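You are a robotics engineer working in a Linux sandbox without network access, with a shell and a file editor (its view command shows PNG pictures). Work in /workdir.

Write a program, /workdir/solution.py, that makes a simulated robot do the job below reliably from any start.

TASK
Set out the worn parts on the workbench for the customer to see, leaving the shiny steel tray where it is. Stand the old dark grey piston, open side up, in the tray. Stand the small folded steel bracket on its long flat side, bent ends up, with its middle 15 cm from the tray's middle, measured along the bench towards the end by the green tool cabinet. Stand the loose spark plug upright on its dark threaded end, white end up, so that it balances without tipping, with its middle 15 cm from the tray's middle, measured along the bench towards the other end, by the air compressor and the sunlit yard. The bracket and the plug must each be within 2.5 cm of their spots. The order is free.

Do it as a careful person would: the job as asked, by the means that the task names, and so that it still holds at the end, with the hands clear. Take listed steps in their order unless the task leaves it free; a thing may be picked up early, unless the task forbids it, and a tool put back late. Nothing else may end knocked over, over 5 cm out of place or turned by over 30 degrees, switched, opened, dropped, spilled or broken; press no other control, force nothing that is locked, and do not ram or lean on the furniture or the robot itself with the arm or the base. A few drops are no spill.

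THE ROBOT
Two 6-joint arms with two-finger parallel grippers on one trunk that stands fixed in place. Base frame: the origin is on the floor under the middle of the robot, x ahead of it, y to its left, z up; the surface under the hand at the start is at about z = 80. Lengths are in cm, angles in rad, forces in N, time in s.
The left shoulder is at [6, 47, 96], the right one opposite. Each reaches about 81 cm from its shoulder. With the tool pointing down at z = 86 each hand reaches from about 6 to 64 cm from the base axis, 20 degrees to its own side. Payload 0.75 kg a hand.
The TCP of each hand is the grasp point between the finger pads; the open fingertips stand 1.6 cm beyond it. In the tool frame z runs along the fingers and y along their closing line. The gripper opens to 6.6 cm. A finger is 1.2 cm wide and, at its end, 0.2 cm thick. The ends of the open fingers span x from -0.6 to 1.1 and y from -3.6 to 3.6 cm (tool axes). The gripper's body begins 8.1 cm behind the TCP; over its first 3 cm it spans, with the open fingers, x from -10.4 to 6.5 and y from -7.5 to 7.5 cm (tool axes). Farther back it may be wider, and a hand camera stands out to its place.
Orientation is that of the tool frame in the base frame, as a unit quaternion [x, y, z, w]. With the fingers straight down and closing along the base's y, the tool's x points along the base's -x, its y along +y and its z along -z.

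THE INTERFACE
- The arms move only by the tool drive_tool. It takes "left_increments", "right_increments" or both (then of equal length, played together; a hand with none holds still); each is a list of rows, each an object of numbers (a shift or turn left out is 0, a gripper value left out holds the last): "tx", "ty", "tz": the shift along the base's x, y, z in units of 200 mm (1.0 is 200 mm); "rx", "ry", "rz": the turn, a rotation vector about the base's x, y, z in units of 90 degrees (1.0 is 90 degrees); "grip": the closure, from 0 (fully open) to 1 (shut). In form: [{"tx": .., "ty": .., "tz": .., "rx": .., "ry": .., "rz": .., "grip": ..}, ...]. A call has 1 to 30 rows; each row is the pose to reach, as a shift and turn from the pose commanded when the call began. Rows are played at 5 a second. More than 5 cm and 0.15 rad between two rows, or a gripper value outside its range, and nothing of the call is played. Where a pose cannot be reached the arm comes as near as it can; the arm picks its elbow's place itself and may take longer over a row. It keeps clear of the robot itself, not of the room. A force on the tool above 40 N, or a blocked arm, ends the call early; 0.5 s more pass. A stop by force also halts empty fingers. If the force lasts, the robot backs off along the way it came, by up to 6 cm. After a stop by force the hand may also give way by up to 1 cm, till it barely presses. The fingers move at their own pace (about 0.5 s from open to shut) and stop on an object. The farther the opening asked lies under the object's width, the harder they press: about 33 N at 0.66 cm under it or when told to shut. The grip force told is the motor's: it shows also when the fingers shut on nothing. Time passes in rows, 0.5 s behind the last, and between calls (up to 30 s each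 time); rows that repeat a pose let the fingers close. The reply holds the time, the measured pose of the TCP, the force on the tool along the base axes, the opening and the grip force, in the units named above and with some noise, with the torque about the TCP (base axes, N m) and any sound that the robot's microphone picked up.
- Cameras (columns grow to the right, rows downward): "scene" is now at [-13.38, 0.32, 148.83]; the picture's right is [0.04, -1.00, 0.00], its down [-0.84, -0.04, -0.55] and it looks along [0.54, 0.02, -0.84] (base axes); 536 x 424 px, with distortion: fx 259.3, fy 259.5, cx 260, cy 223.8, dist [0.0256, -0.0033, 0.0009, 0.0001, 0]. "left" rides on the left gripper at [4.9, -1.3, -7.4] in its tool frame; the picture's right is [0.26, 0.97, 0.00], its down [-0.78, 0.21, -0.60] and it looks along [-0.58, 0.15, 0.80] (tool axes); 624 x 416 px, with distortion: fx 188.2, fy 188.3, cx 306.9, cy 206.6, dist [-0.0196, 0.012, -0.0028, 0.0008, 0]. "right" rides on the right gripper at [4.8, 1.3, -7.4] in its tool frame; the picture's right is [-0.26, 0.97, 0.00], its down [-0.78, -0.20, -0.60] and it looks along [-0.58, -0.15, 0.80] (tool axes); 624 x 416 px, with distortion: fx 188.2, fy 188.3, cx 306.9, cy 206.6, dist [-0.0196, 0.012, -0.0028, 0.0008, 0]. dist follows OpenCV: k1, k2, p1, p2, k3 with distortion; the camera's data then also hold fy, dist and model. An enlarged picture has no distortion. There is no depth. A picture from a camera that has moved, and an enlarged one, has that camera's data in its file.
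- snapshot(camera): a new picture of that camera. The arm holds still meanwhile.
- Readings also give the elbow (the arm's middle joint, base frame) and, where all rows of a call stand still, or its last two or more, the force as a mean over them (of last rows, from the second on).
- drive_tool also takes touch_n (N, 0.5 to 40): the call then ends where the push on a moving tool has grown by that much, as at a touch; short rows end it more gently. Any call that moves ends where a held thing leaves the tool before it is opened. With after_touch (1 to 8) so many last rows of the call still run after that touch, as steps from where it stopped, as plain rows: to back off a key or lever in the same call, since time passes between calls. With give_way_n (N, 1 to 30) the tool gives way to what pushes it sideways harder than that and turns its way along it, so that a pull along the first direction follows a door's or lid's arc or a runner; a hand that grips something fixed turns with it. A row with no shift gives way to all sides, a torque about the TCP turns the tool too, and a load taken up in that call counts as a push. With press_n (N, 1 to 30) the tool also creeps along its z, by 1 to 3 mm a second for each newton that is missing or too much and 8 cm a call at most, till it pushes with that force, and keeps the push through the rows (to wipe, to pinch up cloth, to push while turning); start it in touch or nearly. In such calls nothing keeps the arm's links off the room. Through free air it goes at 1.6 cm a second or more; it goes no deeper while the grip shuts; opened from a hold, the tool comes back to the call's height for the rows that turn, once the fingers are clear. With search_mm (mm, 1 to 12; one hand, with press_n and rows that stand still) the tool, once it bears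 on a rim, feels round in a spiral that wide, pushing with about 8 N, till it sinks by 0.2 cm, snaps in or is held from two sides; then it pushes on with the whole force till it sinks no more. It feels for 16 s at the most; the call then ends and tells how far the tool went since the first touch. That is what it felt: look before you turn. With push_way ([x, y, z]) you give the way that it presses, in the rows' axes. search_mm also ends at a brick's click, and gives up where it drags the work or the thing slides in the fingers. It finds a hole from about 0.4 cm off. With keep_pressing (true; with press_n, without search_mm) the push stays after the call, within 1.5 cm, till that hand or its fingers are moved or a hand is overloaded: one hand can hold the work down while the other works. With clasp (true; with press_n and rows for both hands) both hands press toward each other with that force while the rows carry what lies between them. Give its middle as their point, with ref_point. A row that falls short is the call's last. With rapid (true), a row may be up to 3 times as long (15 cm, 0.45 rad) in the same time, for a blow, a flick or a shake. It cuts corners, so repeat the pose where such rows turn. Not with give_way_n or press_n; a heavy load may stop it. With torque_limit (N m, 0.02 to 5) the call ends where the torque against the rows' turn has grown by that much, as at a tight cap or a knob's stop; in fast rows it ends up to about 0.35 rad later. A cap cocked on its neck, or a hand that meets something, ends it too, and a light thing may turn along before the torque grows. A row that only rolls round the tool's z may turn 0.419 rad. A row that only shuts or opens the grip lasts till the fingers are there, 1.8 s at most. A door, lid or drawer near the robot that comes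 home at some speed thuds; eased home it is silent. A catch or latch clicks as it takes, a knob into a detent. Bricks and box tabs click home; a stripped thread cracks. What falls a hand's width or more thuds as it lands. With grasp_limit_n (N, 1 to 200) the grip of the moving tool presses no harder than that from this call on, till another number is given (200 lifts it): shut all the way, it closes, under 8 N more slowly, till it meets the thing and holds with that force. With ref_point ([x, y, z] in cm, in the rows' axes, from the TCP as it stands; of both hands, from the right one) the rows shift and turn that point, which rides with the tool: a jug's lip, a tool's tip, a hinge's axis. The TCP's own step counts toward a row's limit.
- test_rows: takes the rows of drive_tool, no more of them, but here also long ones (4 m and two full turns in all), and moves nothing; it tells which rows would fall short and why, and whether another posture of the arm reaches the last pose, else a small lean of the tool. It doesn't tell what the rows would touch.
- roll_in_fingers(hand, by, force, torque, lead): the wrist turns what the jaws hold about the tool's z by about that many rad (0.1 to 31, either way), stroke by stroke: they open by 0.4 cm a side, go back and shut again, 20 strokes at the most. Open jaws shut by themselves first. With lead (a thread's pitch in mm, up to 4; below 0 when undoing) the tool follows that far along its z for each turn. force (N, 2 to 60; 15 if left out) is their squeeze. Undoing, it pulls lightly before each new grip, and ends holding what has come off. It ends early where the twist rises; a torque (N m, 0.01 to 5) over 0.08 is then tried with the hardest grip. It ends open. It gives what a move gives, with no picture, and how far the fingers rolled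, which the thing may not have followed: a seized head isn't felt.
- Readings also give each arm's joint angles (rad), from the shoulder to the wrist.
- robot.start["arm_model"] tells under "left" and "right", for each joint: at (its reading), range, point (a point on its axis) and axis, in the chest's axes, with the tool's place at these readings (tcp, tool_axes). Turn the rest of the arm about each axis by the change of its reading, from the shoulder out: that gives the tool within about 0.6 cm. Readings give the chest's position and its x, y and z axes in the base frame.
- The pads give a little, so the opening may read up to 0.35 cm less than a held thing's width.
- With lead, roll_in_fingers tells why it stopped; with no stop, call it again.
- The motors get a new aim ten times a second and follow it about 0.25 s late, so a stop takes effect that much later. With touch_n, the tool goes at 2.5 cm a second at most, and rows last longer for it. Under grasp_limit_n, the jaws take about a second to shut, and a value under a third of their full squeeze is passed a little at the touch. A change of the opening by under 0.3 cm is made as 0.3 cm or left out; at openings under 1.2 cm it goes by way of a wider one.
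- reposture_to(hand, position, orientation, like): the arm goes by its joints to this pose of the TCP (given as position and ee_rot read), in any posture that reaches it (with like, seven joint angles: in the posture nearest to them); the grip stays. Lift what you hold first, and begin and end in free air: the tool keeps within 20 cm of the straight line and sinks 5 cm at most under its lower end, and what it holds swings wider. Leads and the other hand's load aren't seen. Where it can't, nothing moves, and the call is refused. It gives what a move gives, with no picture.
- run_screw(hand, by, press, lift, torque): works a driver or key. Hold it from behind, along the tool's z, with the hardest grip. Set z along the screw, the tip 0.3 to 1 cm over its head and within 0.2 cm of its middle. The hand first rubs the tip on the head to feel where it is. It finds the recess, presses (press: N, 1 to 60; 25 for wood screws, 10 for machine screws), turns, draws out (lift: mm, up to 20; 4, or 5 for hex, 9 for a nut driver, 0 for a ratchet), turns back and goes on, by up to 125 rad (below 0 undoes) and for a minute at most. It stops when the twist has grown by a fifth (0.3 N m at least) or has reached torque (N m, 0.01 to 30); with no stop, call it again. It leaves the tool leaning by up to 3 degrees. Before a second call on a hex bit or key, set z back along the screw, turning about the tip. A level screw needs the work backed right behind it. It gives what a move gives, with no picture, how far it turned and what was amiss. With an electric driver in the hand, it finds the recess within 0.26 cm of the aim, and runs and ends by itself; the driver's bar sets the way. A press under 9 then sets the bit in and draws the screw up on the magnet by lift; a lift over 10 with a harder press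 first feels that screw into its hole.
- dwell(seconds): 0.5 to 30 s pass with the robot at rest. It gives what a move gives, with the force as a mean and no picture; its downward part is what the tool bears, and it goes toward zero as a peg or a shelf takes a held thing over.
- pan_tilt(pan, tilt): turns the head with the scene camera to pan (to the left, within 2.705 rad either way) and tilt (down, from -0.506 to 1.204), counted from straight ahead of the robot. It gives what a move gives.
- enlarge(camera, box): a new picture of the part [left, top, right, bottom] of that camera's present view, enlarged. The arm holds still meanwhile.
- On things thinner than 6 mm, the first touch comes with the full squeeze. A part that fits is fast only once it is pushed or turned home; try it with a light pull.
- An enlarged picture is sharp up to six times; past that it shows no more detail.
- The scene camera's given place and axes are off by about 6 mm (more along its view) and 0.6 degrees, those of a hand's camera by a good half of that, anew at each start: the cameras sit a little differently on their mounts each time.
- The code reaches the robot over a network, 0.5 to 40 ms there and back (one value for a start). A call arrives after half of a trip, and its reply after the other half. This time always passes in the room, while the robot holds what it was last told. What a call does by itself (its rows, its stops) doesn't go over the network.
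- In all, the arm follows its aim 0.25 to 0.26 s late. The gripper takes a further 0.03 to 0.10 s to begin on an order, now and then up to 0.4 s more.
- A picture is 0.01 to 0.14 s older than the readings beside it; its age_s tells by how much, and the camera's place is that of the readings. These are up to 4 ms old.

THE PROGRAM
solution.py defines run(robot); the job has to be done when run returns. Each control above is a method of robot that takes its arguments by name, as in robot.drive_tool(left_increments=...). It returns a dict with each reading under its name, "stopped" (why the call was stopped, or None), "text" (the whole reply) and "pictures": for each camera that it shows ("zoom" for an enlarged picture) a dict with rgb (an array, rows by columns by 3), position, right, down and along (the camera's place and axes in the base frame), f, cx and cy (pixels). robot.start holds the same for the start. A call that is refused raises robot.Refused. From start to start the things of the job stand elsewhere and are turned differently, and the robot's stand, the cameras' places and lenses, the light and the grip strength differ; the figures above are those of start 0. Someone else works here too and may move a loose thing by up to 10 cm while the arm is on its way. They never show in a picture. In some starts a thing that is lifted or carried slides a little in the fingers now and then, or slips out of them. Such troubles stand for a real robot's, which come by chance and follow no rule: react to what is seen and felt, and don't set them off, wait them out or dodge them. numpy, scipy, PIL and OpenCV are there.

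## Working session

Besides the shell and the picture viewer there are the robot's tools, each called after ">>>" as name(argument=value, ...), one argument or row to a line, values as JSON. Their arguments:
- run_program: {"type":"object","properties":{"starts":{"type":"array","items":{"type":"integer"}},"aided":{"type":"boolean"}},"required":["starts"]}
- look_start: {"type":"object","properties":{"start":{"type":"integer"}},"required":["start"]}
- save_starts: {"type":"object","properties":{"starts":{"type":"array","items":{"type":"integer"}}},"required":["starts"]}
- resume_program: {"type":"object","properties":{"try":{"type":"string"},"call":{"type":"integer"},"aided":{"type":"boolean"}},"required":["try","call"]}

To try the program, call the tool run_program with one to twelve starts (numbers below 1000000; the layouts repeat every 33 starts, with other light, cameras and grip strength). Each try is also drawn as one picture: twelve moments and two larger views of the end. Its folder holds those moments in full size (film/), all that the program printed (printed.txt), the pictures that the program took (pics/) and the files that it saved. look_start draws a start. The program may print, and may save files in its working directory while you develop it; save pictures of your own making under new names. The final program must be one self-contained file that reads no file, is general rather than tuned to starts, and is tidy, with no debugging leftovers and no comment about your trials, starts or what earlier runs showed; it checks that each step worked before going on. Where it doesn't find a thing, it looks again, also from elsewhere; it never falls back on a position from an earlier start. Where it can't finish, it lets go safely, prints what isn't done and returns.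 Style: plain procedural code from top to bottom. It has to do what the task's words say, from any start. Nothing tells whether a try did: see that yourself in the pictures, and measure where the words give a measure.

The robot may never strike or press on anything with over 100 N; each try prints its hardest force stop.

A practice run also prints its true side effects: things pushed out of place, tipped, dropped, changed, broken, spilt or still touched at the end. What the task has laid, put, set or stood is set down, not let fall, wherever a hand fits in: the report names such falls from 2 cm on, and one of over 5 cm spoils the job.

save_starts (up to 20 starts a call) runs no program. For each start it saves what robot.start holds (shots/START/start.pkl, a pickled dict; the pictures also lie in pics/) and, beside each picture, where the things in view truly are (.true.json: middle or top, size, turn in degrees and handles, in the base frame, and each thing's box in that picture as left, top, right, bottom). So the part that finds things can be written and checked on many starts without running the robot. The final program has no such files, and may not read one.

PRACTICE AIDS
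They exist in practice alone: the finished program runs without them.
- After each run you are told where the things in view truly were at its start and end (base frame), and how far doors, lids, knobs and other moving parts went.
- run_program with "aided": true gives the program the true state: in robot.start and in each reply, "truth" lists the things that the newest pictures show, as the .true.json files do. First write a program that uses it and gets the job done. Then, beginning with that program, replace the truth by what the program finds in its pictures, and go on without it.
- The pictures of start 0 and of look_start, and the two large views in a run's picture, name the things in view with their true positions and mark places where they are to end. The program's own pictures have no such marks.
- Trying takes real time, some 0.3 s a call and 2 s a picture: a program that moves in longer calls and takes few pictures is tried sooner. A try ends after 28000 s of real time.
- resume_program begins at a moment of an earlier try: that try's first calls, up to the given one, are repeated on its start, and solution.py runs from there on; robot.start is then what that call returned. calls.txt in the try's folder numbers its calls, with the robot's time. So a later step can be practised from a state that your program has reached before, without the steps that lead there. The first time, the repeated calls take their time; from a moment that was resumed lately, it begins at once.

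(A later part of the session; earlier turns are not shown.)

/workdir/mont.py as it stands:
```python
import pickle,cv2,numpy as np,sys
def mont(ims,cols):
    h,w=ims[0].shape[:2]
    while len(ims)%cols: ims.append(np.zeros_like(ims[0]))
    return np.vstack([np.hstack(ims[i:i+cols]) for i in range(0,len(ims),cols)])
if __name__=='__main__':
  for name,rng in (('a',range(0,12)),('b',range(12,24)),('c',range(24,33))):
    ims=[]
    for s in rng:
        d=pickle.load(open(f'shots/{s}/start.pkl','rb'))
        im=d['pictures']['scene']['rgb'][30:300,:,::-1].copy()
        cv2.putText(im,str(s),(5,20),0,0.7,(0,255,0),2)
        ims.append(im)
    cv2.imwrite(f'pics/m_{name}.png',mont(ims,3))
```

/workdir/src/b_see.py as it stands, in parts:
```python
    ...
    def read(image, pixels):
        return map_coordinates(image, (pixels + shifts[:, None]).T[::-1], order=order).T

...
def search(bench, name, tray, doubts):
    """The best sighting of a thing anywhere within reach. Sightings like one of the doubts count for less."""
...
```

```bash
cd /workdir && cat src/f_job.py; cat lg.sh; cat off.py; cat show.py
```

```text
# ---------------------------------------------------------------- looking over the bench

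def enlarged(robot, wide, point, half_width):
    """The head camera's close view of a point; half_width is the tangent of half its angle."""
    half, size = half_width * wide["f"] * [1, 0.79], np.array(wide["rgb"].shape[1::-1])
    middle = np.clip(project(wide, point), half, size - half - 1)
    box = np.r_[middle - half, middle + half].astype(int).tolist()
    return as_view(robot.enlarge(camera="scene", box=box)["pictures"]["zoom"])


def bench_direction(bench):
    """The way along the bench to its left end, from the run of the grain."""
    field, wood = edge_field(bench, 1.0), shrink(bench["wood"], 9)
    angle = 0.5 * np.arctan2(field[1][wood].sum(), -field[0][wood].sum())
    return np.array([-np.sin(angle), np.cos(angle)])


def survey(robot, expected, doubts):
    """Map the bench and find the things on it, first where they are expected."""
    robot.pan_tilt(pan=0, tilt=0.88)
    wide = as_view(robot.snapshot(camera="scene")["pictures"]["scene"])
    bench = join_map([enlarged(robot, wide, [x, y, BENCH], 0.23) for x in (30, 48, 68) for y in (-27, 0, 27)])
    bench.update(wide=wide, things={})
    for name in THINGS:
        thing = refine(bench, expected[name], (4, 2, 1)) if name in expected else None
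        note(" expected", name, thing and (thing["rest"], thing["place"], round(thing["score"], 2)))  #D
        if not thing or thing["score"] < LIKE + 0.05:
            thing = search(bench, name, bench["things"].get("tray"), doubts)
        if thing:
            bench["things"][name] = thing
            keep("survey_" + name, bench, name, thing["pose"])  #D
    note("survey", {n: (t["rest"], t["place"].round(2).tolist(), round(t["score"], 2)) for n, t in bench["things"].items()}, bench_direction(bench))  #D
    return bench


def goal_spots(bench):
    middle, along = bench["things"]["tray"]["place"][:2], bench_direction(bench)
    return {"piston": middle, "bracket": middle + SPACING * along, "plug": middle - SPACING * along}


def unfinished(bench):
    """The parts that are not seen standing on their spots."""
    things = bench["things"]
    if "tray" not in things:
        return ["piston", "bracket", "plug"]
    return [name for name, spot in goal_spots(bench).items()
            if name not in things or things[name]["rest"] != "upright" or norm(things[name]["place"][:2] - spot) > 1.8]


# ---------------------------------------------------------------- taking a part up and setting it down

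def plan_for(bench, name):
    """The best way to the part's spot; failing that, a way to lay it where there is one."""
    things = bench["things"]
    thing, spot = things[name], goal_spots(bench)[name]
    sight = (spot - bench["pose"][:2, 3]) / norm(spot - bench["pose"][:2, 3])

    def view_cost(pose):
        return 2 * (1 - abs(pose[:2, 1] @ sight)) if name == "plug" else 0

    floor = TRAY_FLOOR if name == "piston" else BENCH
    goals = [dict(resting(name, "upright", (*spot, yaw), floor), cost=view_cost) for yaw in range(0, 360, 15)]
    plan = best_transfer(things, thing, goals)
    if plan:
        return plan
    for stop in bare_spots(bench, 6, [36, 0.8 * spot[1]])[:12]:
        rests = [resting(name, thing["rest"], (*stop[:2], yaw)) for yaw in range(0, 360, 30)]
        onward = [(rest, best_transfer(things, rest, goals[::2])) for rest in rests]
        plan = best_transfer(things, thing, [dict(rest, cost=lambda _, cost=way[0]: cost) for rest, way in onward if way])
        if plan:
            return plan
    return None


def take(arm, bench, name, grip, doubts):
    """Come down over a part, following it in the hand's camera, and close on it. Returns the grip as it came out."""
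    thing = bench["things"][name]
    travel(arm, bench, thing["pose"] @ grip, 4)
    set_fingers(arm, opening_for(name))
    top = placed(thing["pose"], np.vstack(THINGS[name]["solids"]))[:, 2].max() - thing["floor"]
    for height in (top + 1, 1.2, None):
        view = locate(arm, bench)
        if not view:
            raise Setback("the hand could not tell where it is")
        seen = refine(view, thing)
        note("  seen", name, seen["place"] - thing["place"], seen["score"])  #D
        keep("take_" + name, view, name, seen["pose"])  #D
        if height is None:
            break
        if seen["score"] < LIKE - 0.1:
            doubts.append(bench["things"].pop(name))
            raise Setback(f"the {name} is not where it was seen")
        if THINGS[name]["rests"][thing["rest"]][1] == 360:
            seen = resting(name, thing["rest"], (*seen["place"][:2], thing["place"][2]), thing["floor"])
        thing = seen
        settle(arm, raised(thing["pose"] @ grip, height), 0.2)
    settle(arm, thing["pose"] @ grip, 0.13)
    grip = inv(thing["pose"]) @ where(arm)
    set_fingers(arm, 0)
    if abs(arm["opening"] - THINGS[name]["width"]) > 0.6:
        raise Setback(f"the fingers did not close on the {name}")
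    arm["load"] = name
    return grip


def measure_grip(arm, bench, grip):
    """How the plug truly sits in the fingers, from the hand's camera and the head's."""
    near = locate(arm, bench)
    if not near:
        raise Setback("the hand could not tell where it is")
    hand_pose = where(arm)
    guess, hold = hand_pose @ inv(grip), frame(THINGS["plug"]["hold"])
    far = dict(enlarged(arm["robot"], bench["wide"], placed(guess, [0, 0, 3.3]), 0.1), level=bench["level"])
    fits = []
    for swing in (0, -0.2, 0.2):
        def pose_of(x, swing=swing):
            return nudged(guess @ hold, x[:3], swing * hand_pose[:3, 1] + [x[3], x[4], 0]) @ inv(hold)

        x, scores = fit([cut_out(near, guess, 14), far], "plug", pose_of, [0.3, 0.3, 0.3, 0.08, 0.08], (5, 2.5, 1.2))
        fits.append((sum(scores), min(scores), pose_of(x)))
        note("  measure", x[:3], np.degrees(x[3:]), np.array(scores))  #D
    _, score, pose = max(fits, key=lambda entry: entry[0])
    keep("near", near, "plug", pose); keep("far", far, "plug", pose)  #D
    note("  plug at", pose[:3, 3], "tilt", np.degrees(pose[:2, 2]))  #D
    if score < 0.25:
        raise Setback("the plug could not be made out in the fingers")
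    return inv(pose) @ hand_pose


def upright_over(arm, grip, goal):
    """The hand's pose that stands the held plug on the goal, turned no more than it must be."""
    held = where(arm) @ inv(grip)
    axis = np.cross(held[:3, 2], UP)
    return frame(goal["pose"][:3, 3], matrix(axis * np.arcsin(norm(axis)) / (norm(axis) + 1e-9)) @ held[:3, :3]) @ grip


def lower(arm, target):
    """Let the hand down in small steps until its load bears on the floor, which is expected at the target."""
    pressed = 0
    while where(arm)[2, 3] > target[2, 3] - 1.5:
        height = where(arm)[2, 3]
        step = np.clip(height - target[2, 3], 0.2, 0.5)
        drive(arm, [[0, 0, -step, 0, 0, 0]])
        sunk = height - where(arm)[2, 3]
        pressed = 0 if sunk > 0.5 * step else pressed + step - sunk
        if pressed > (0.25 if height < target[2, 3] + 0.3 else 3):
            break
    note("  lowered", deg(gap(where(arm), target)))  #D


def put(arm, bench, name, grip, goal, doubts):
    """Carry the held part to the goal, set it down there and let go."""
    target = goal["pose"] @ grip
    travel(arm, bench, target, 2.5, placed(inv(grip), np.vstack(THINGS[name]["solids"])))
    if name == "plug" and goal["rest"] == "upright":
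        for height in (1.5, 0.8, 0.6, 0.6, 0.6):
            grip = measure_grip(arm, bench, grip)
            target = upright_over(arm, grip, goal)
            off = gap(where(arm), target)
            if norm(off[3:]) < 0.03 and norm(off[:3]) < 1.2:
                break
            settle(arm, raised(target, height), 0.2)
    else:
        for height in (2, 1):
            locate(arm, bench)
            settle(arm, raised(target, height), 0.25)
    lower(arm, target)
    if name == "plug" and goal["rest"] == "upright": measure_grip(arm, bench, grip)  #D
    arm["load"] = None
    set_fingers(arm, 6.6)
    bench["things"][name] = goal


def let_go(arm, bench):
    """Set down whatever the hand holds, right there, and open it."""
    try:
        if arm["load"]:
            lower(arm, raised(where(arm), BENCH - where(arm)[2, 3]))
    except Setback as setback:
        print(setback)
    arm["load"] = None
    set_fingers(arm, 6.6)


# ---------------------------------------------------------------- the job

def run(robot):
    arms = {hand: new_arm(robot, hand) for hand in SHOULDER}
    bench, doubts, todo = dict(things={}), [], ["piston", "bracket", "plug"]
    for _ in range(14):
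        try:
            for arm in arms.values():
                if arm["load"] or arm["opening"] < 6:
                    let_go(arm, bench)
                park(arm, bench)
            bench = survey(robot, bench["things"], doubts)
            todo = unfinished(bench)
            if not todo:
                return
            plans = ((name, plan_for(bench, name)) for name in todo if {name, "tray"} <= set(bench["things"]))
            name, (_, hand, grip, goal) = next(((name, plan) for name, plan in plans if plan), (None, [None] * 4))
            if not name:
                raise Setback("no part that is left can be found and reached")
            note("PLAN", name, hand, goal["rest"], goal["place"], "lean", np.degrees(np.arccos(-(bench["things"][name]["pose"] @ grip)[2, 2])), np.degrees(np.arccos(-(goal["pose"] @ grip)[2, 2])))  #D
            if not arms[hand]["calibrated"]:
                calibrate(arms[hand], bench)
            grip = take(arms[hand], bench, name, grip, doubts)
            put(arms[hand], bench, name, grip, goal, doubts)
        except Setback as setback:
            print(setback)
            note("SETBACK", setback)  #D
    print("Not done:", ", ".join(todo))
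#!/bin/bash
# lg.sh run [pattern]: compact log
sed 's/np.float64//g' /workdir/runs/$1/log.txt | grep -v "   drive\|   off\|settle 0\|expected" | cut -c7-${2:-200}
import pickle,sys,time,glob,json,os
exec(''.join(open(f).read() for f in sorted(glob.glob('/workdir/src/*.py'))))
from mont import mont
def note(*a): print(*a)
def keep(*a): pass
def pic(f):
    d=json.load(open(f[:-4]+'.json')); d['rgb']=cv2.imread(f)[...,::-1].copy(); return d
def pics(run): return sorted(glob.glob(f'/workdir/runs/{run}/pics/*.png'))
def map_before(run,n):
    P=pics(run); best=None
    for i,f in enumerate(P):
        if f.endswith('scene.png') and int(os.path.basename(f).split('_')[0])<n and all(g.endswith('zoom.png') for g in P[i+1:i+10]) and len(P[i+1:i+10])==9: best=i
    return join_map([as_view(pic(f)) for f in P[best+1:best+10]])
import cv2,glob,sys,numpy as np
from mont import mont
# show.py out cols w files...
out,cols,w=sys.argv[1],int(sys.argv[2]),int(sys.argv[3])
ims=[]
for f in sys.argv[4:]:
    im=cv2.imread(f); h=int(w*0.7); s=min(w/im.shape[1],h/im.shape[0]); im=cv2.resize(im,None,fx=s,fy=s,interpolation=cv2.INTER_AREA if s<1 else cv2.INTER_CUBIC)
    c=np.zeros((h,w,3),np.uint8); c[:im.shape[0],:im.shape[1]]=im[:h,:w]
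    cv2.putText(c,f.split('/')[-1][:-4],(5,18),0,0.6,(0,255,0),2); ims.append(c)
cv2.imwrite(out,mont(ims,cols))
```

```bash
cd /workdir && ls runs; ls runs/009_start3 runs/009_start3/pics | head -120; ./lg.sh 009_start3 220
```

```text
003_start0
004_start0
005_start0
006_start0
006_start18
006_start28
006_start3
006_start6
006_start7
007_start1
007_start10
007_start11
007_start13
007_start14
007_start17
007_start19
007_start2
007_start22
007_start4
007_start5
007_start8
008_start0
008_start7
009_start1
009_start10
009_start18
009_start24
009_start3
009_start6
009_start7
009_start8
runs/009_start3:
calls.txt
film
film.png
k01_survey_tray.png
k02_survey_piston.png
k03_survey_bracket.png
k04_survey_plug.png
k05_take_piston.png
k06_survey_tray.png
k07_survey_piston.png
k08_survey_bracket.png
k09_survey_plug.png
k10_take_piston.png
k11_take_piston.png
k12_take_piston.png
k13_survey_tray.png
k14_survey_piston.png
k15_survey_bracket.png
k16_survey_plug.png
k17_take_bracket.png
k18_take_bracket.png
k19_take_bracket.png
k20_survey_tray.png
k21_survey_piston.png
k22_survey_bracket.png
k23_survey_plug.png
k24_take_plug.png
k25_take_plug.png
k26_take_plug.png
k27_near.png
k28_far.png
k29_near.png
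k30_far.png
k31_survey_tray.png
k32_survey_piston.png
k33_survey_bracket.png
k34_survey_plug.png
log.txt
pics
printed.txt
solution.py

runs/009_start3/pics:
000_left.json
000_left.png
000_right.json
000_right.png
000_scene.json
000_scene.png
009_scene.json
009_scene.png
010_zoom.json
010_zoom.png
011_zoom.json
011_zoom.png
012_zoom.json
012_zoom.png
013_zoom.json
013_zoom.png
014_zoom.json
014_zoom.png
015_zoom.json
015_zoom.png
016_zoom.json
016_zoom.png
017_zoom.json
017_zoom.png
018_zoom.json
018_zoom.png
023_zoom.json
023_zoom.png
029_left.json
029_left.png
038_scene.json
038_scene.png
039_zoom.json
039_zoom.png
040_zoom.json
040_zoom.png
041_zoom.json
041_zoom.png
042_zoom.json
042_zoom.png
043_zoom.json
043_zoom.png
044_zoom.json
044_zoom.png
045_zoom.json
045_zoom.png
046_zoom.json
046_zoom.png
047_zoom.json
047_zoom.png
056_left.json
056_left.png
060_left.json
060_left.png
064_left.json
064_left.png
074_left.json
074_left.png
077_left.json
077_left.png
081_left.json
081_left.png
082_left.json
082_left.png
105_scene.json
105_scene.png
106_zoom.json
106_zoom.png
107_zoom.json
107_zoom.png
108_zoom.json
108_zoom.png
109_zoom.json
109_zoom.png
110_zoom.json
110_zoom.png
 travel left 15 [ 41.76  26.85 101.07] [ 22.  42. 108.]
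 travel right 18 [ 33.37 -11.87 103.  ] [ 22. -42. 108.]
search tray [('u', [59.9, 1.3, 91.2], (0.28)), ('u', [59.8, 6.4, 91.6], (0.28)), ('u', [62.1, 3.7, 0.0], (0.69)), ('u', [62.1, 3.9, -0.2], (0.84)), ('u', [75.8, -41.5, 0.7], (0.33)), ('u', [62.1, 3.9, -0.2], (0.84)
search piston [('l', [62.2, -5.9, 90.0], (0.5)), ('l', [50.9, -50.8, 85.7], (0.42)), ('l', [78.1, -48.0, 240.6], (0.44)), ('l', [31.8, 0.8, 298.3], (0.56)), ('l', [31.1, 0.9, 193.3], (0.5)), ('l', [31.1, 0.9, -5.6]
search bracket [('u', [66.1, 0.3, 86.7], (0.41)), ('u', [66.0, -0.7, 272.2], (0.48)), ('u', [66.0, 0.2, 270.0], (0.48)), ('u', [66.0, 7.2, 90.0], (0.5)), ('u', [30.3, 17.6, 270.0], (0.78)), ('u', [30.3, 17.7, 90.0]
search plug [('l', [62.9, -3.5, -2.0], (0.43)), ('u', [36.1, -7.6, 4.4], (0.5)), ('l', [74.3, -51.5, 161.0], (0.46)), ('l', [62.7, -3.5, 177.4], (0.45)), ('l', [37.3, -8.1, -0.6], (0.68)), ('l', [72.4, -51.3, 8.0],
survey {'tray': ('up', [62.14, 3.92, -0.11], (0.84)), 'piston': ('up', [31.88, 0.93, -5.19], (0.82)), 'bracket': ('up', [30.31, 17.68, 90.0], (0.84)), 'plug': ('lying', [37.34, -8.14, -0.58], (0.68))} [0. 1.]
PLAN piston left up [ 62.14   3.92 345.  ] lean 50.0 50.0
 travel left 15 [ 21.91  41.97 108.08] [33. 27. 88.]
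 calibrate left [ 0.04 -0.18  0.23] [-0.28  1.16  0.31 -1.29]
 travel left 18 [32.97 27.12 87.81] [32.11  0.93 89.67]
  locate (203, 256) change [ 1.46  0.45  0.29  1.77 -1.64  0.03]
  seen piston [ 0.15  0.06 -2.08] 0.37
SETBACK the piston is not where it was seen
 travel left 26 [33.82  1.53 89.68] [ 22.  42. 108.]
search piston [('l', [50.9, -50.8, 86.5], (0.42)), ('l', [62.3, -5.9, 90.9], (0.51)), ('l', [78.1, -47.9, 241.0], (0.44)), ('l', [31.7, 0.9, 298.2], (0.56)), ('l', [31.0, 0.9, 193.4], (0.5)), ('l', [31.5, 0.9, 7.6]
survey {'tray': ('up', [62.14, 3.88, 0.0], (0.84)), 'piston': ('up', [31.88, 0.93, -4.72], (0.81)), 'bracket': ('up', [30.31, 17.7, 90.02], (0.84)), 'plug': ('lying', [37.34, -8.14, -0.61], (0.68))} [0. 1.]
PLAN piston left up [ 62.14   3.88 345.  ] lean 50.0 50.0
 travel left 28 [ 21.93  41.93 108.01] [32.1   0.93 89.39]
  locate (195, 245) change [-0.   -0.04 -0.07  0.09 -0.04  0.12]
  seen piston [ 0.06 -0.03 -0.88] 0.7
  settle 2 [ 0.01  0.07  0.01  0.62  0.63 -0.29]
  locate (137, 167) change [ 0.07  0.03  0.02 -0.08 -0.12 -0.1 ]
  seen piston [ 0.39  0.1  -3.72] 0.68
  settle 3 [-0.03  0.18  0.06  0.31  0.75  0.39]
  locate (42, 67) change [ 0.03  0.04 -0.04 -0.1   0.21 -0.37]
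  seen piston [0.08 0.2  7.29] 0.8
  settle 2 [-0.05  0.02  0.05 -0.03  0.02  0.06]
 travel left 17 [32.65  0.89 85.31] [62.41  3.82 88.13]
  settle 2 [-0.09  0.24 -0.03 -2.51 -0.52  0.01]
  locate (166, 194) change [-0.03 -0.02 -0.11  0.52  0.42  0.54]
  locate (137, 145) change [ 0.26 -0.12 -0.07  0.07  0.66  0.14]
  locate (85, 85) change [ 0.   -0.06 -0.07  0.13  0.73 -0.22]
  locate (80, 80) change [ 0.25 -0.04 -0.03 -0.18 -0.34 -0.08]
SETBACK the piston slipped out of the fingers
 travel left 32 [61.53  3.75 89.1 ] [ 22.  42. 108.]
  settle 2 [-0.19  0.06  0.1  -0.28 -0.23  0.02]
search piston [('l', [63.5, -51.0, 57.5], (0.43)), ('l', [68.7, -51.2, 59.4], (0.43)), ('l', [50.9, -50.8, 86.9], (0.42)), ('l', [78.1, -47.9, 240.9], (0.45)), ('l', [63.0, 4.4, 181.5], (0.53)), ('l', [59.5, 4.2, 1
survey {'tray': ('up', [61.77, 4.23, -0.89], (0.84)), 'piston': ('up', [60.16, 4.28, -4.33], (0.75)), 'bracket': ('up', [30.31, 17.7, 90.02], (0.84)), 'plug': ('lying', [37.34, -8.14, -0.6], (0.68))} [0. 1.]
PLAN bracket left up [ 61.82  19.23 150.  ] lean 15.0 15.0
 travel left 19 [ 21.97  42.   107.91] [30.31 20.81 85.8 ]
  locate (174, 214) change [-1.07  0.37  0.11  1.52  2.33 -0.18]
  seen bracket [ 0.   -0.07 -1.08] 0.65
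  settle 2 [ 0.02  0.02  0.05  0.08 -0.19  0.34]
  locate (152, 190) change [-0.02 -0.02 -0.03 -0.25  0.07 -0.14]
  seen bracket [-0.01 -0.01 -0.41] 0.63
  settle 2 [0.01 0.08 0.15 0.66 0.06 0.02]
  locate (98, 129) change [ 0.02 -0.01 -0.02 -0.09  0.09 -0.07]
  seen bracket [ 0.04 -0.23 -0.01] 0.6
  settle 2 [-0.    0.04 -0.05  0.51  0.01 -0.24]
 travel left 16 [30.33 20.76 84.59] [59.17 20.77 84.74]
  settle 2 [ 0.01 -0.06 -0.06 -1.56 -1.66  0.47]
  locate (195, 237) change [ 0.04 -0.08  0.07  0.74 -0.53 -0.18]
  locate (203, 225) change [ 0.22 -0.08 -0.01  0.28 -0.65  0.2 ]
  locate (151, 178) change [ 0.28 -0.04 -0.06  0.03 -0.13  0.02]
  settle 4 [-0.02  0.11 -0.11 -0.66 -0.63 -0.36]
  locate (142, 168) change [ 0.12  0.04 -0.1   0.17 -0.15  0.27]
  settle 2 [-0.01  0.02 -0.07 -0.54  0.16 -0.61]
  lowered [-0.08  0.06  0.06 -0.12  0.89 -0.59]
 travel left 27 [59.33 20.82 86.86] [ 22.  42. 108.]
  settle 2 [-0.27  0.09 -0.11 -1.36 -2.65 -0.1 ]
survey {'tray': ('up', [61.77, 4.23, -0.89], (0.84)), 'piston': ('up', [60.17, 4.29, -6.01], (0.75)), 'bracket': ('up', [62.2, 19.28, 150.97], (0.67)), 'plug': ('lying', [37.34, -8.14, -0.59], (0.68))} [0. 1.]
PLAN plug right up [ 61.74 -10.77  75.  ] lean 20.0 70.0
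 travel right 15 [ 22.06 -42.24 108.11] [ 33. -27.  88.]
 calibrate right [ 0.31  0.24 -0.67] [-0.13 -0.54  0.12  0.49]
 travel right 14 [ 32.8  -27.08  87.99] [39.34 -8.16 86.78]
  locate (438, 531) change [ 1.06 -0.41  0.99  3.27  2.96  0.57]
  seen plug [ 0.03 -0.    0.1 ] 0.67
  settle 4 [ 0.1   0.01 -0.12  0.12 -0.27 -0.46]
  locate (306, 342) change [-0.05  0.04 -0.19 -0.27  0.28 -0.32]
  seen plug [-0.01  0.   -0.17] 0.68
  settle 8 [-0.04  0.   -0.14  0.5  -0.67 -0.33]
  locate (261, 290) change [ 0.02  0.01 -0.02 -0.07 -0.07 -0.05]
  seen plug [0.01 0.   0.18] 0.71
  settle 3 [ 0.    0.1  -0.08 -0.17  0.34  0.15]
 travel right 29 [39.21 -8.27 84.35] [ 61.58 -11.75  87.99]
  settle 2 [ 0.07 -0.17 -0.27  1.39 -1.55 -0.63]
  locate (246, 309) change [ 0.21  0.1   0.34  0.96 -1.02 -1.73]
  locate (134, 191) change [ 0.49 -0.07  0.27  1.47 -1.09 -1.55]
  locate (147, 189) change [ 0.31 -0.18  0.13  0.13 -1.03 -2.11]
  locate (111, 119) change [ 0.4  -0.49  0.03  0.09 -0.59 -1.97]
  locate (83, 85) change [ 0.21 -0.16  0.08 -0.44 -0.38 -1.3 ]
  locate (82, 85) change [ 0.17 -0.17 -0.07  0.09 -0.24 -0.18]
  measure [ 0.18  0.04 -0.04] [ 0.72 -0.14] [0.44 0.44]
  measure [ 0.19  0.04 -0.04] [-10.33   3.15] [0.44 0.44]
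  measure [ 0.18  0.04 -0.04] [11.62 -3.38] [0.44 0.44]
  plug at [ 62.43 -11.24  82.49] tilt [-0.92 -0.3 ]
  settle 2 [-0.16 -0.06  0.03 -0.22  0.33  0.2 ]
  locate (77, 85) change [ 0.06  0.07  0.03  0.14 -0.36 -0.03]
  measure [-0.05 -0.05  0.01] [-0.37 -0.73] [0.43 0.25]
  measure [ 0.03 -0.03  0.86] [-16.68   5.75] [0.28 0.29]
  measure [0.18 0.24 0.01] [ 6.44 -0.35] [0.4  0.22]
  plug at [ 61.93 -10.93  81.4 ] tilt [-1.42  0.03]
SETBACK the plug could not be made out in the fingers
  lowered [-0.33 -1.   -5.29 -2.33  0.88  0.18]
 travel right 29 [ 61.61 -11.19  88.6 ] [ 22. -42. 108.]
  settle 3 [ 0.07  0.02  0.07  2.62 -3.23 -0.27]
search plug [('l', [64.8, 11.6, -6.6], (0.54)), ('u', [62.1, -10.8, -0.0], (0.6)), ('l', [62.3, -3.2, 176.9], (0.45)), ('l', [61.4, 19.1, 337.0], (0.43)), ('l', [74.1, -51.5, 159.1], (0.45)), ('l', [62.3, 11.7, 0.2
survey {'tray': ('up', [61.77, 4.23, -0.87], (0.84)), 'piston': ('up', [60.16, 4.29, -5.85], (0.75)), 'bracket': ('up', [62.19, 19.28, 150.96], (0.67)), 'plug': ('up', [62.05, -10.79, -0.01], (0.6))} [0. 1.]
```

View /workdir/start0/pics/000_scene.png

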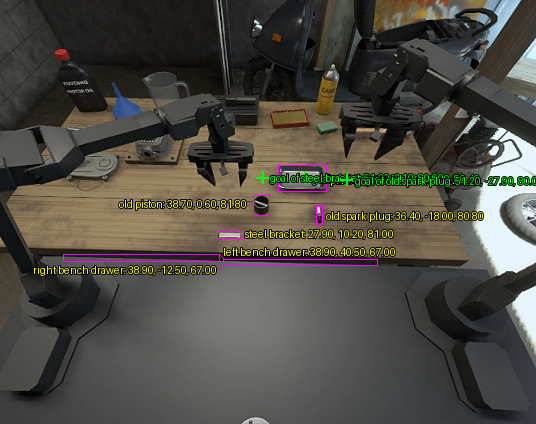

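```bash
cd /workdir && python show.py /tmp/a.png 4 400 runs/009_start3/pics/{064,074,077,081,082}_left.png $(ls runs/009_start7/pics/*_left.png runs/009_start7/pics/*_right.png | grep -v 000_ | sort | sed -n 5,11p); grep -n "drive" runs/009_start3/log.txt | sed -n 33,52p | cut -c1-200; ./lg.sh 009_start7 150 | grep -v search | head -40
```

```text
104:   29    drive l 2 [-0.   -0.    2.87  0.    0.    0.  ] -> [32.56  1.36 82.96] w 4.9 F [0.9, 1.9, -9.7]   []
105:   29    drive l 1 [ 0.09 -0.47  2.35  0.    0.    0.  ] -> [32.74  0.65 85.34] w 4.9 F [0.7, 2.2, -9.7]   []
107:   29    drive l 3 [ 4.68  1.99  0.06  0.84  3.17 -0.27] -> [37.07  2.82 85.61] w 4.9 F [-0.6, -1.8, -8.5]   []
109:   29    drive l 3 [ 5.3   0.98 -0.24  1.33  2.48 -1.53] -> [42.57  3.41 87.3 ] w 4.9 F [-7.7, 14.3, 1.3]   []
112:   31    drive l 3 [ 5.12  1.   -1.71  1.56  1.33 -2.77] -> [47.67  4.38 85.37] w 4.94 F [-9.4, 14.4, 2.3]   []
114:   31    drive l 3 [ 5.86  0.05  2.33 -1.54 -0.88 -2.43] -> [53.46  4.44 87.48] w 4.69 F [-13.7, 16.0, 2.3]   []
117:   31    drive l 3 [ 6.3  -0.26  0.73 -2.78 -4.98 -3.47] -> [60.04  3.98 88.11] w 4.69 F [-13.5, 14.0, 2.3]   []
119:   31    drive l 1 [ 2.36 -0.16  0.03 -1.35 -2.74 -1.  ] -> [62.34  3.8  88.02] w 4.69 F [-16.1, 17.3, 2.7]   []
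124:   33    drive l 2 [-0.27  0.17 -3.07  0.    0.    0.  ] -> [62.78  3.55 85.82] w 4.68 F [2.6, -3.6, 7.6]   []
125:   33    drive l 1 [-0.37  0.27 -1.    0.    0.    0.  ] -> [62.78  3.59 85.77] w 4.68 F [16.1, -16.4, 8.3]   []
126:   33    drive l 1 [-0.37  0.23 -0.95  1.74  1.77  1.04] -> [62.55  3.82 85.72] w 4.68 F [-10.1, 11.7, 10.2]   []
127:   33    drive l 1 [-0.14 -0.   -0.9   0.    0.    0.  ] -> [62.59  3.83 85.67] w 4.68 F [5.7, -4.4, 15.0]   []
128:   33    drive l 1 [-0.18 -0.01 -0.85  0.92  1.2  -0.33] -> [62.55  3.78 85.65] w 4.68 F [-10.3, 13.4, 16.6]   []
129:   33    drive l 1 [-0.14  0.04 -0.83  0.    0.    0.  ] -> [62.71  3.76 85.54] w 4.66 F [5.3, -2.5, 22.0]   []
130:   33    drive l 1 [-0.3   0.06 -0.72  0.51  1.56  0.35] -> [62.69  3.79 85.49] w 4.66 F [-10.8, 16.5, 23.2]   []
131:   33    drive l 1 [-0.28  0.03 -0.67  0.    0.    0.  ] -> [62.52  3.88 84.79] w 4.41 F [6.5, -2.0, 22.9]   []
133:   33    drive l 5 [0. 0. 0. 0. 0. 0.] -> [61.53  3.75 82.22] w 6.59 F [4.4, -6.3, 13.2]   []
135:   33    drive l 3 [-0.   -0.    6.88  0.    0.    0.  ] -> [60.47  4.77 83.  ] w 6.59 F [0.4, 1.5, -9.0]   []
136:   33    drive l 3 [ 1.06 -1.02  6.1  -3.92 -4.3   0.15] -> [61.72  3.69 89.  ] w 6.59 F [0.2, 1.0, -7.7]   []
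138:   33    drive l 10 [-9.63 12.19  1.32 17.36 16.83  2.07] -> [52.36 15.18 91.97] w 6.59 F [12.9, -13.8, -3.8]   []
 travel left 18 [ 33.69  10.98 101.66] [ 22.  42. 108.]
 travel right 13 [ 41.97 -31.59 102.87] [ 22. -42. 108.]
survey {'tray': ('up', [61.03, -10.06, -0.03], (0.86)), 'piston': ('up', [46.46, -12.47, -9.44], (0.84)), 'bracket': ('up', [35.73, 7.85, 90.92]
PLAN piston right up [ 61.03 -10.06  30.  ] lean 30.0 30.0
 travel right 14 [ 21.92 -42.2  108.53] [ 33. -33.  88.]
 calibrate right [ 0.03 -0.1  -0.3 ] [ 0.13  0.51 -0.11 -0.46]
 travel right 14 [ 33.02 -32.95  87.82] [ 46.75 -12.55  89.49]
  locate (304, 316) change [-1.06 -0.38  0.08  3.39  0.62  0.37]
  seen piston [ -0.03  -0.04 -11.13] 0.84
  settle 3 [-0.1  -0.1  -0.04 -0.56  0.14 -0.11]
  locate (219, 231) change [ 0.   -0.01 -0.11 -0.02  0.16 -0.06]
  seen piston [  0.01   0.01 -17.53] 0.85
  settle 2 [-0.07  0.02  0.07 -0.59  0.2  -0.21]
  locate (100, 114) change [-0.05 -0.01 -0.02  0.05  0.13 -0.16]
  seen piston [ 0.01  0.01 22.05] 0.84
  settle 1 [ 0.01 -0.   -0.06 -0.64  0.07 -0.05]
 travel right 14 [ 46.76 -12.61  85.18] [61.3  -9.94 87.75]
  settle 2 [-0.01 -0.05  0.21  2.57 -1.77 -0.13]
SETBACK the piston slipped out of the fingers
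 travel right 24 [ 49.38 -12.41  90.47] [ 22. -42. 108.]
  settle 2 [-0.05 -0.07 -0.02  1.34 -1.25  0.03]
survey {'tray': ('up', [61.02, -10.06, -0.01], (0.86)), 'piston': ('up', [47.34, -12.42, -15.06], (0.84)), 'bracket': ('up', [35.73, 7.86, 90.93
PLAN piston right up [ 61.02 -10.06  30.  ] lean 30.0 30.0
 travel right 25 [ 21.86 -42.2  107.55] [ 47.63 -12.49  89.49]
  locate (292, 299) change [ 0.08 -0.    0.04 -0.02 -0.22  0.45]
  seen piston [-1.7   0.82 10.68] 0.14
SETBACK the piston is not where it was seen
 travel right 23 [ 47.78 -12.3   89.21] [ 22. -42. 108.]
survey {'tray': ('up', [61.03, -10.06, -0.01], (0.86)), 'piston': ('up', [43.97, -5.25, -20.6], (0.84)), 'bracket': ('up', [35.73, 7.86, 90.92],
PLAN piston right up [ 61.03 -10.06   0.  ] lean 30.0 30.0
 travel right 26 [ 21.89 -42.07 107.62] [44.27 -5.25 89.49]
  locate (312, 325) change [-0.05  0.16  0.2   0.33 -0.51 -0.  ]
  seen piston [ 0.04 -0.01  8.91] 0.84
  settle 2 [-0.08 -0.12 -0.03 -0.53  0.51 -0.28]
  locate (224, 240) change [-0.05  0.   -0.01  0.08  0.04 -0.07]
  seen piston [ 0.01 -0.01  3.27] 0.86
  settle 1 [ 0.09  0.06 -0.03 -0.28  0.01 -0.1 ]
  locate (93, 110) change [-0.01 -0.02 -0.04 -0.06  0.04 -0.23]
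  seen piston [ 0.    0.03 -2.87] 0.85
  settle 4 [-0.07 -0.08 -0.02  0.41 -0.14  0.43]
```

View /tmp/a.png

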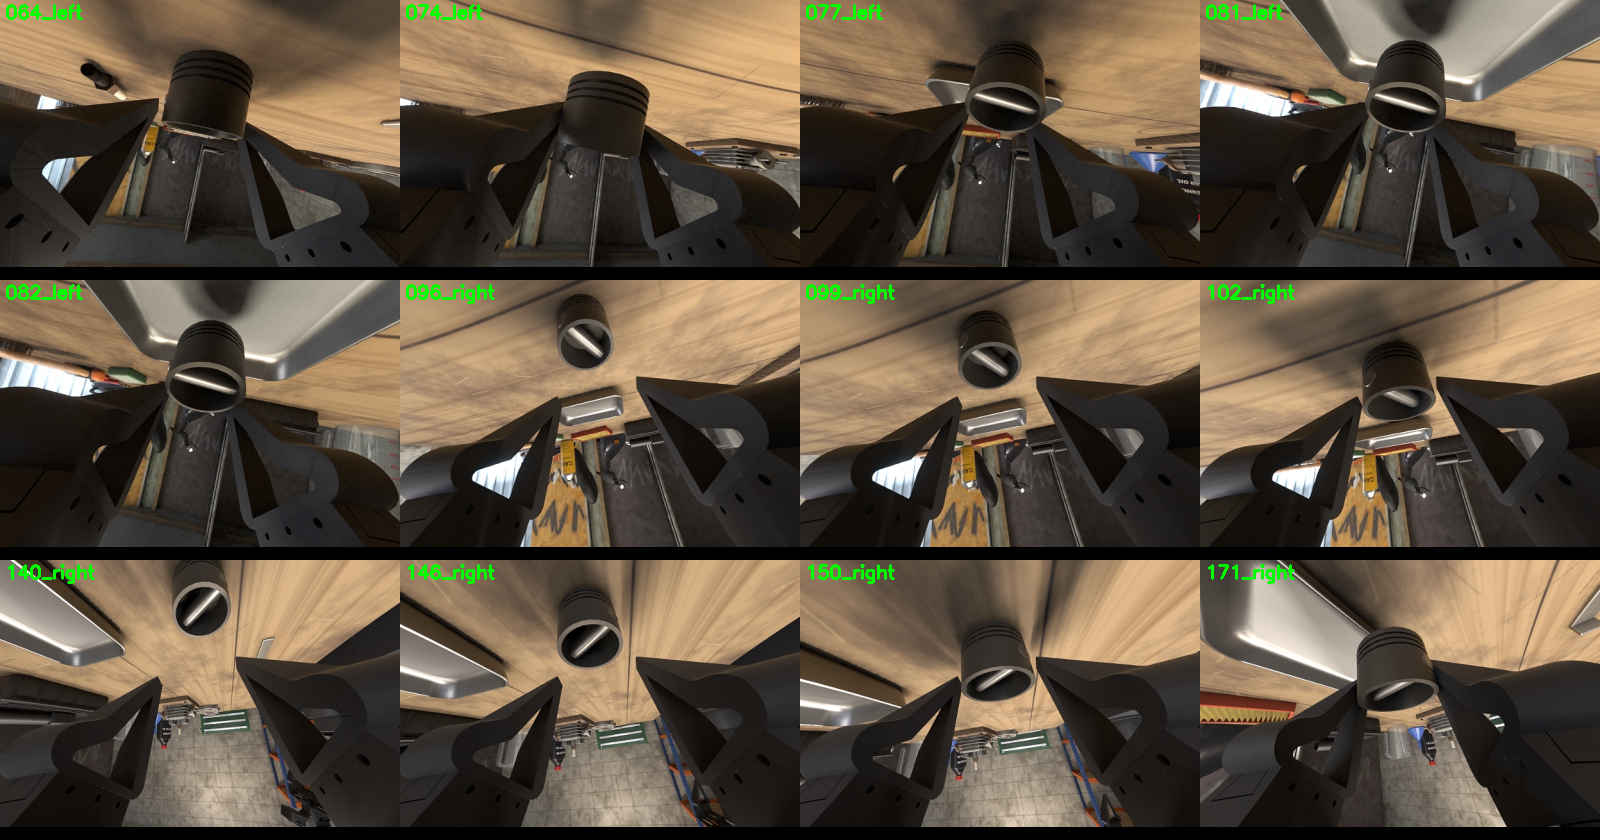

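```bash
cd /workdir && sed -n 1,12p runs/009_start3/calls.txt | cut -c1-220; grep -n "snapshot" runs/009_start3/calls.txt | head -5 | cut -c1-200; cat runs/009_start3/pics/074_left.json | head -c 700; echo; python - <<'E'
import re,glob
for f in sorted(glob.glob('/workdir/runs/009_*/log.txt')):
    L=open(f).read().split('\n')
    for i,l in enumerate(L):
        if 'lowered' in l:
            rows=[]
            for k in L[max(0,i-7):i]:
                m=re.search(r'drive \w \d+ \[(.*?)\] -> \[(.*?)\] w ([\d.]+) F \[(.*?)\]',k)
                if m: rows.append("%s/%s/%s"%(m[1].split()[2],m[2].split()[2],m[4].split(',')[2].strip()))
            print(f.split('/')[3][4:],' '.join(rows), l.split('[')[1].split()[2])
E
```

```text
1 1.8 s drive_tool
2 3.5 s drive_tool
3 4.4 s drive_tool
4 6.2 s drive_tool
5 7.9 s drive_tool
6 9.4 s drive_tool
7 10.6 s pan_tilt
8 10.6 s snapshot
9 10.7 s enlarge
10 10.7 s enlarge
11 10.7 s enlarge
12 10.7 s enlarge
8:8 10.6 s snapshot
26:26 42.9 s snapshot
33:33 53.5 s snapshot
49:49 69.4 s snapshot
52:52 71.6 s snapshot
{"position": [32.51, 1.8, 89.22], "right": [-0.172, 0.9724, -0.158], "down": [0.1721, 0.1875, 0.9671], "along": [0.9699, 0.1391, -0.1995], "f": 188.2, "cx": 306.9, "cy": 206.6, "fy": 188.3, "dist": [-0.0196, 0.012, -0.0028, 0.0008, 0], "model": "radial", "age_s": 0.085}
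start1 -0.5/83.61/4.9 -0.5/83.18/5.3 -0.33/83.07/5.6 -0.22/82.96/6.5 -0.2/82.96/8.2 -0.2/82.96/8.3 -0.11
start1 -1.05/82.87/5.8 -0.5/82.45/6.4 -0.5/81.99/5.8 -0.24/81.79/8.5 -0.2/81.79/10.1 -0.2/81.79/10.6 -0.04
start1 -0.5/85.74/5.1 -0.43/85.45/7.3 -0.2/85.44/9.3 -0.2/85.44/8.6 -0.13
start10 -0.41/83.64/3.1 -0.5/83.39/3.3 -0.5/83.18/5.0 -0.47/82.78/4.9 -0.2/82.78/6.3 -0.2/82.81/7.2 -0.1
start10 -1.04/82.73/4.7 -0.5/82.23/5.8 -0.41/81.87/4.8 -0.2/81.83/7.8 -0.2/81.81/9.1 0.01
start10 -1.09/83.63/5.2 -0.63/83.05/3.5 -0.5/82.56/5.2 -0.5/82.08/5.3 -0.2/82.02/9.3 -0.2/82./11.0 -0.
start10 -0.5/86.29/4.5 -0.49/85.91/4.1 -0.2/85.91/6.7 -0.2/85.9/6.5 -0.1
start18 -1.05/83.73/2.3 -0.5/83.49/4.5 -0.5/83.05/3.3 -0.43/82.66/8.3 -0.2/82.65/12.9 -0.2/82.64/13.6 -0.02
start18 -1.4/84.75/4.5 -0.92/83.66/4.3 -0.5/83.38/4.7 -0.5/82.85/5.8 -0.2/82.82/8.9 -0.2/82.82/9.9 0.01
start18 -0.25/83.19/5.3 -0.5/82.78/5.5 -0.5/82.29/5.5 -0.27/82.04/5.4 -0.2/82.03/6.4 -0.2/82./8.5 0.02
start24 -0.97/83.96/4.6 -0.5/83.54/4.4 -0.5/83.23/4.5 -0.36/82.87/5.8 -0.2/82.88/6.0 -0.2/82.88/6.4 -0.01
start24 -0.25/82.89/3.5 -0.5/82.42/5.1 -0.5/81.96/4.8 -0.2/81.79/6.1 -0.2/81.79/7.4 -0.2/81.79/9.0 0.11
start24 -0.5/86.12/5.4 -0.48/85.84/4.8 -0.2/85.7/6.7 -0.2/85.7/6.4 -0.2/85.69/7.9 -0.05
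start3 -0.5/82.87/4.2 -0.5/82.61/5.3 -0.5/82.2/6.3 -0.25/81.9/5.8 -0.2/81.89/8.8 -0.2/81.89/10.1 0.06
start3 -0.5/85.6/8.1 -0.5/85.6/10.3 -0.5/85.56/13.8 -0.5/85.53/16.3 -0.5/85.52/18.3 -0.5/85.45/20.2 -0.5/85.29/20.7 -5.29
start6 -1.05/83.74/5.2 -0.5/83.29/3.6 -0.5/82.8/4.1 -0.2/82.77/4.5 -0.2/82.74/8.1 -0.01
start6 -0.5/82.66/2.8 -0.5/82.54/4.6 -0.5/82.05/5.9 -0.26/81.79/4.8 -0.2/81.76/9.2 -0.2/81.75/9.9 0.04
start6 -0.5/85.43/6.4 -0.2/85.41/5.4 -0.2/85.39/7.3 -0.06
start7 -0.84/83.92/2.6 -0.5/83.56/3.2 -0.5/83.18/4.2 -0.29/83.01/3.9 -0.2/82.95/5.0 -0.2/82.95/7.0 -0.06
start7 -0.33/82.9/2.8 -0.5/82.77/5.6 -0.5/82.37/5.0 -0.3/81.96/6.9 -0.2/81.96/6.4 -0.2/81.96/7.0 0.11
start7 -0.5/86.65/4.5 -0.5/86.18/3.8 -0.5/85.82/6.3 -0.2/85.82/6.8 -0.2/85.82/8.3 -0.16
start8 -0.5/83.41/4.7 -0.5/82.91/4.6 -0.2/82.76/5.2 -0.2/82.61/6.4 -0.2/82.61/7.8 -0.2/82.62/9.4 0.15
start8 -0.22/82.49/4.0 -0.5/82.35/4.8 -0.5/81.88/5.5 -0.24/81.63/5.1 -0.2/81.6/10.5 -0.2/81.6/13.2 0.04
start8 -0.5/85.89/5.8 -0.48/85.48/5.1 -0.2/85.47/7.5 -0.2/85.46/7.9 -0.05
```

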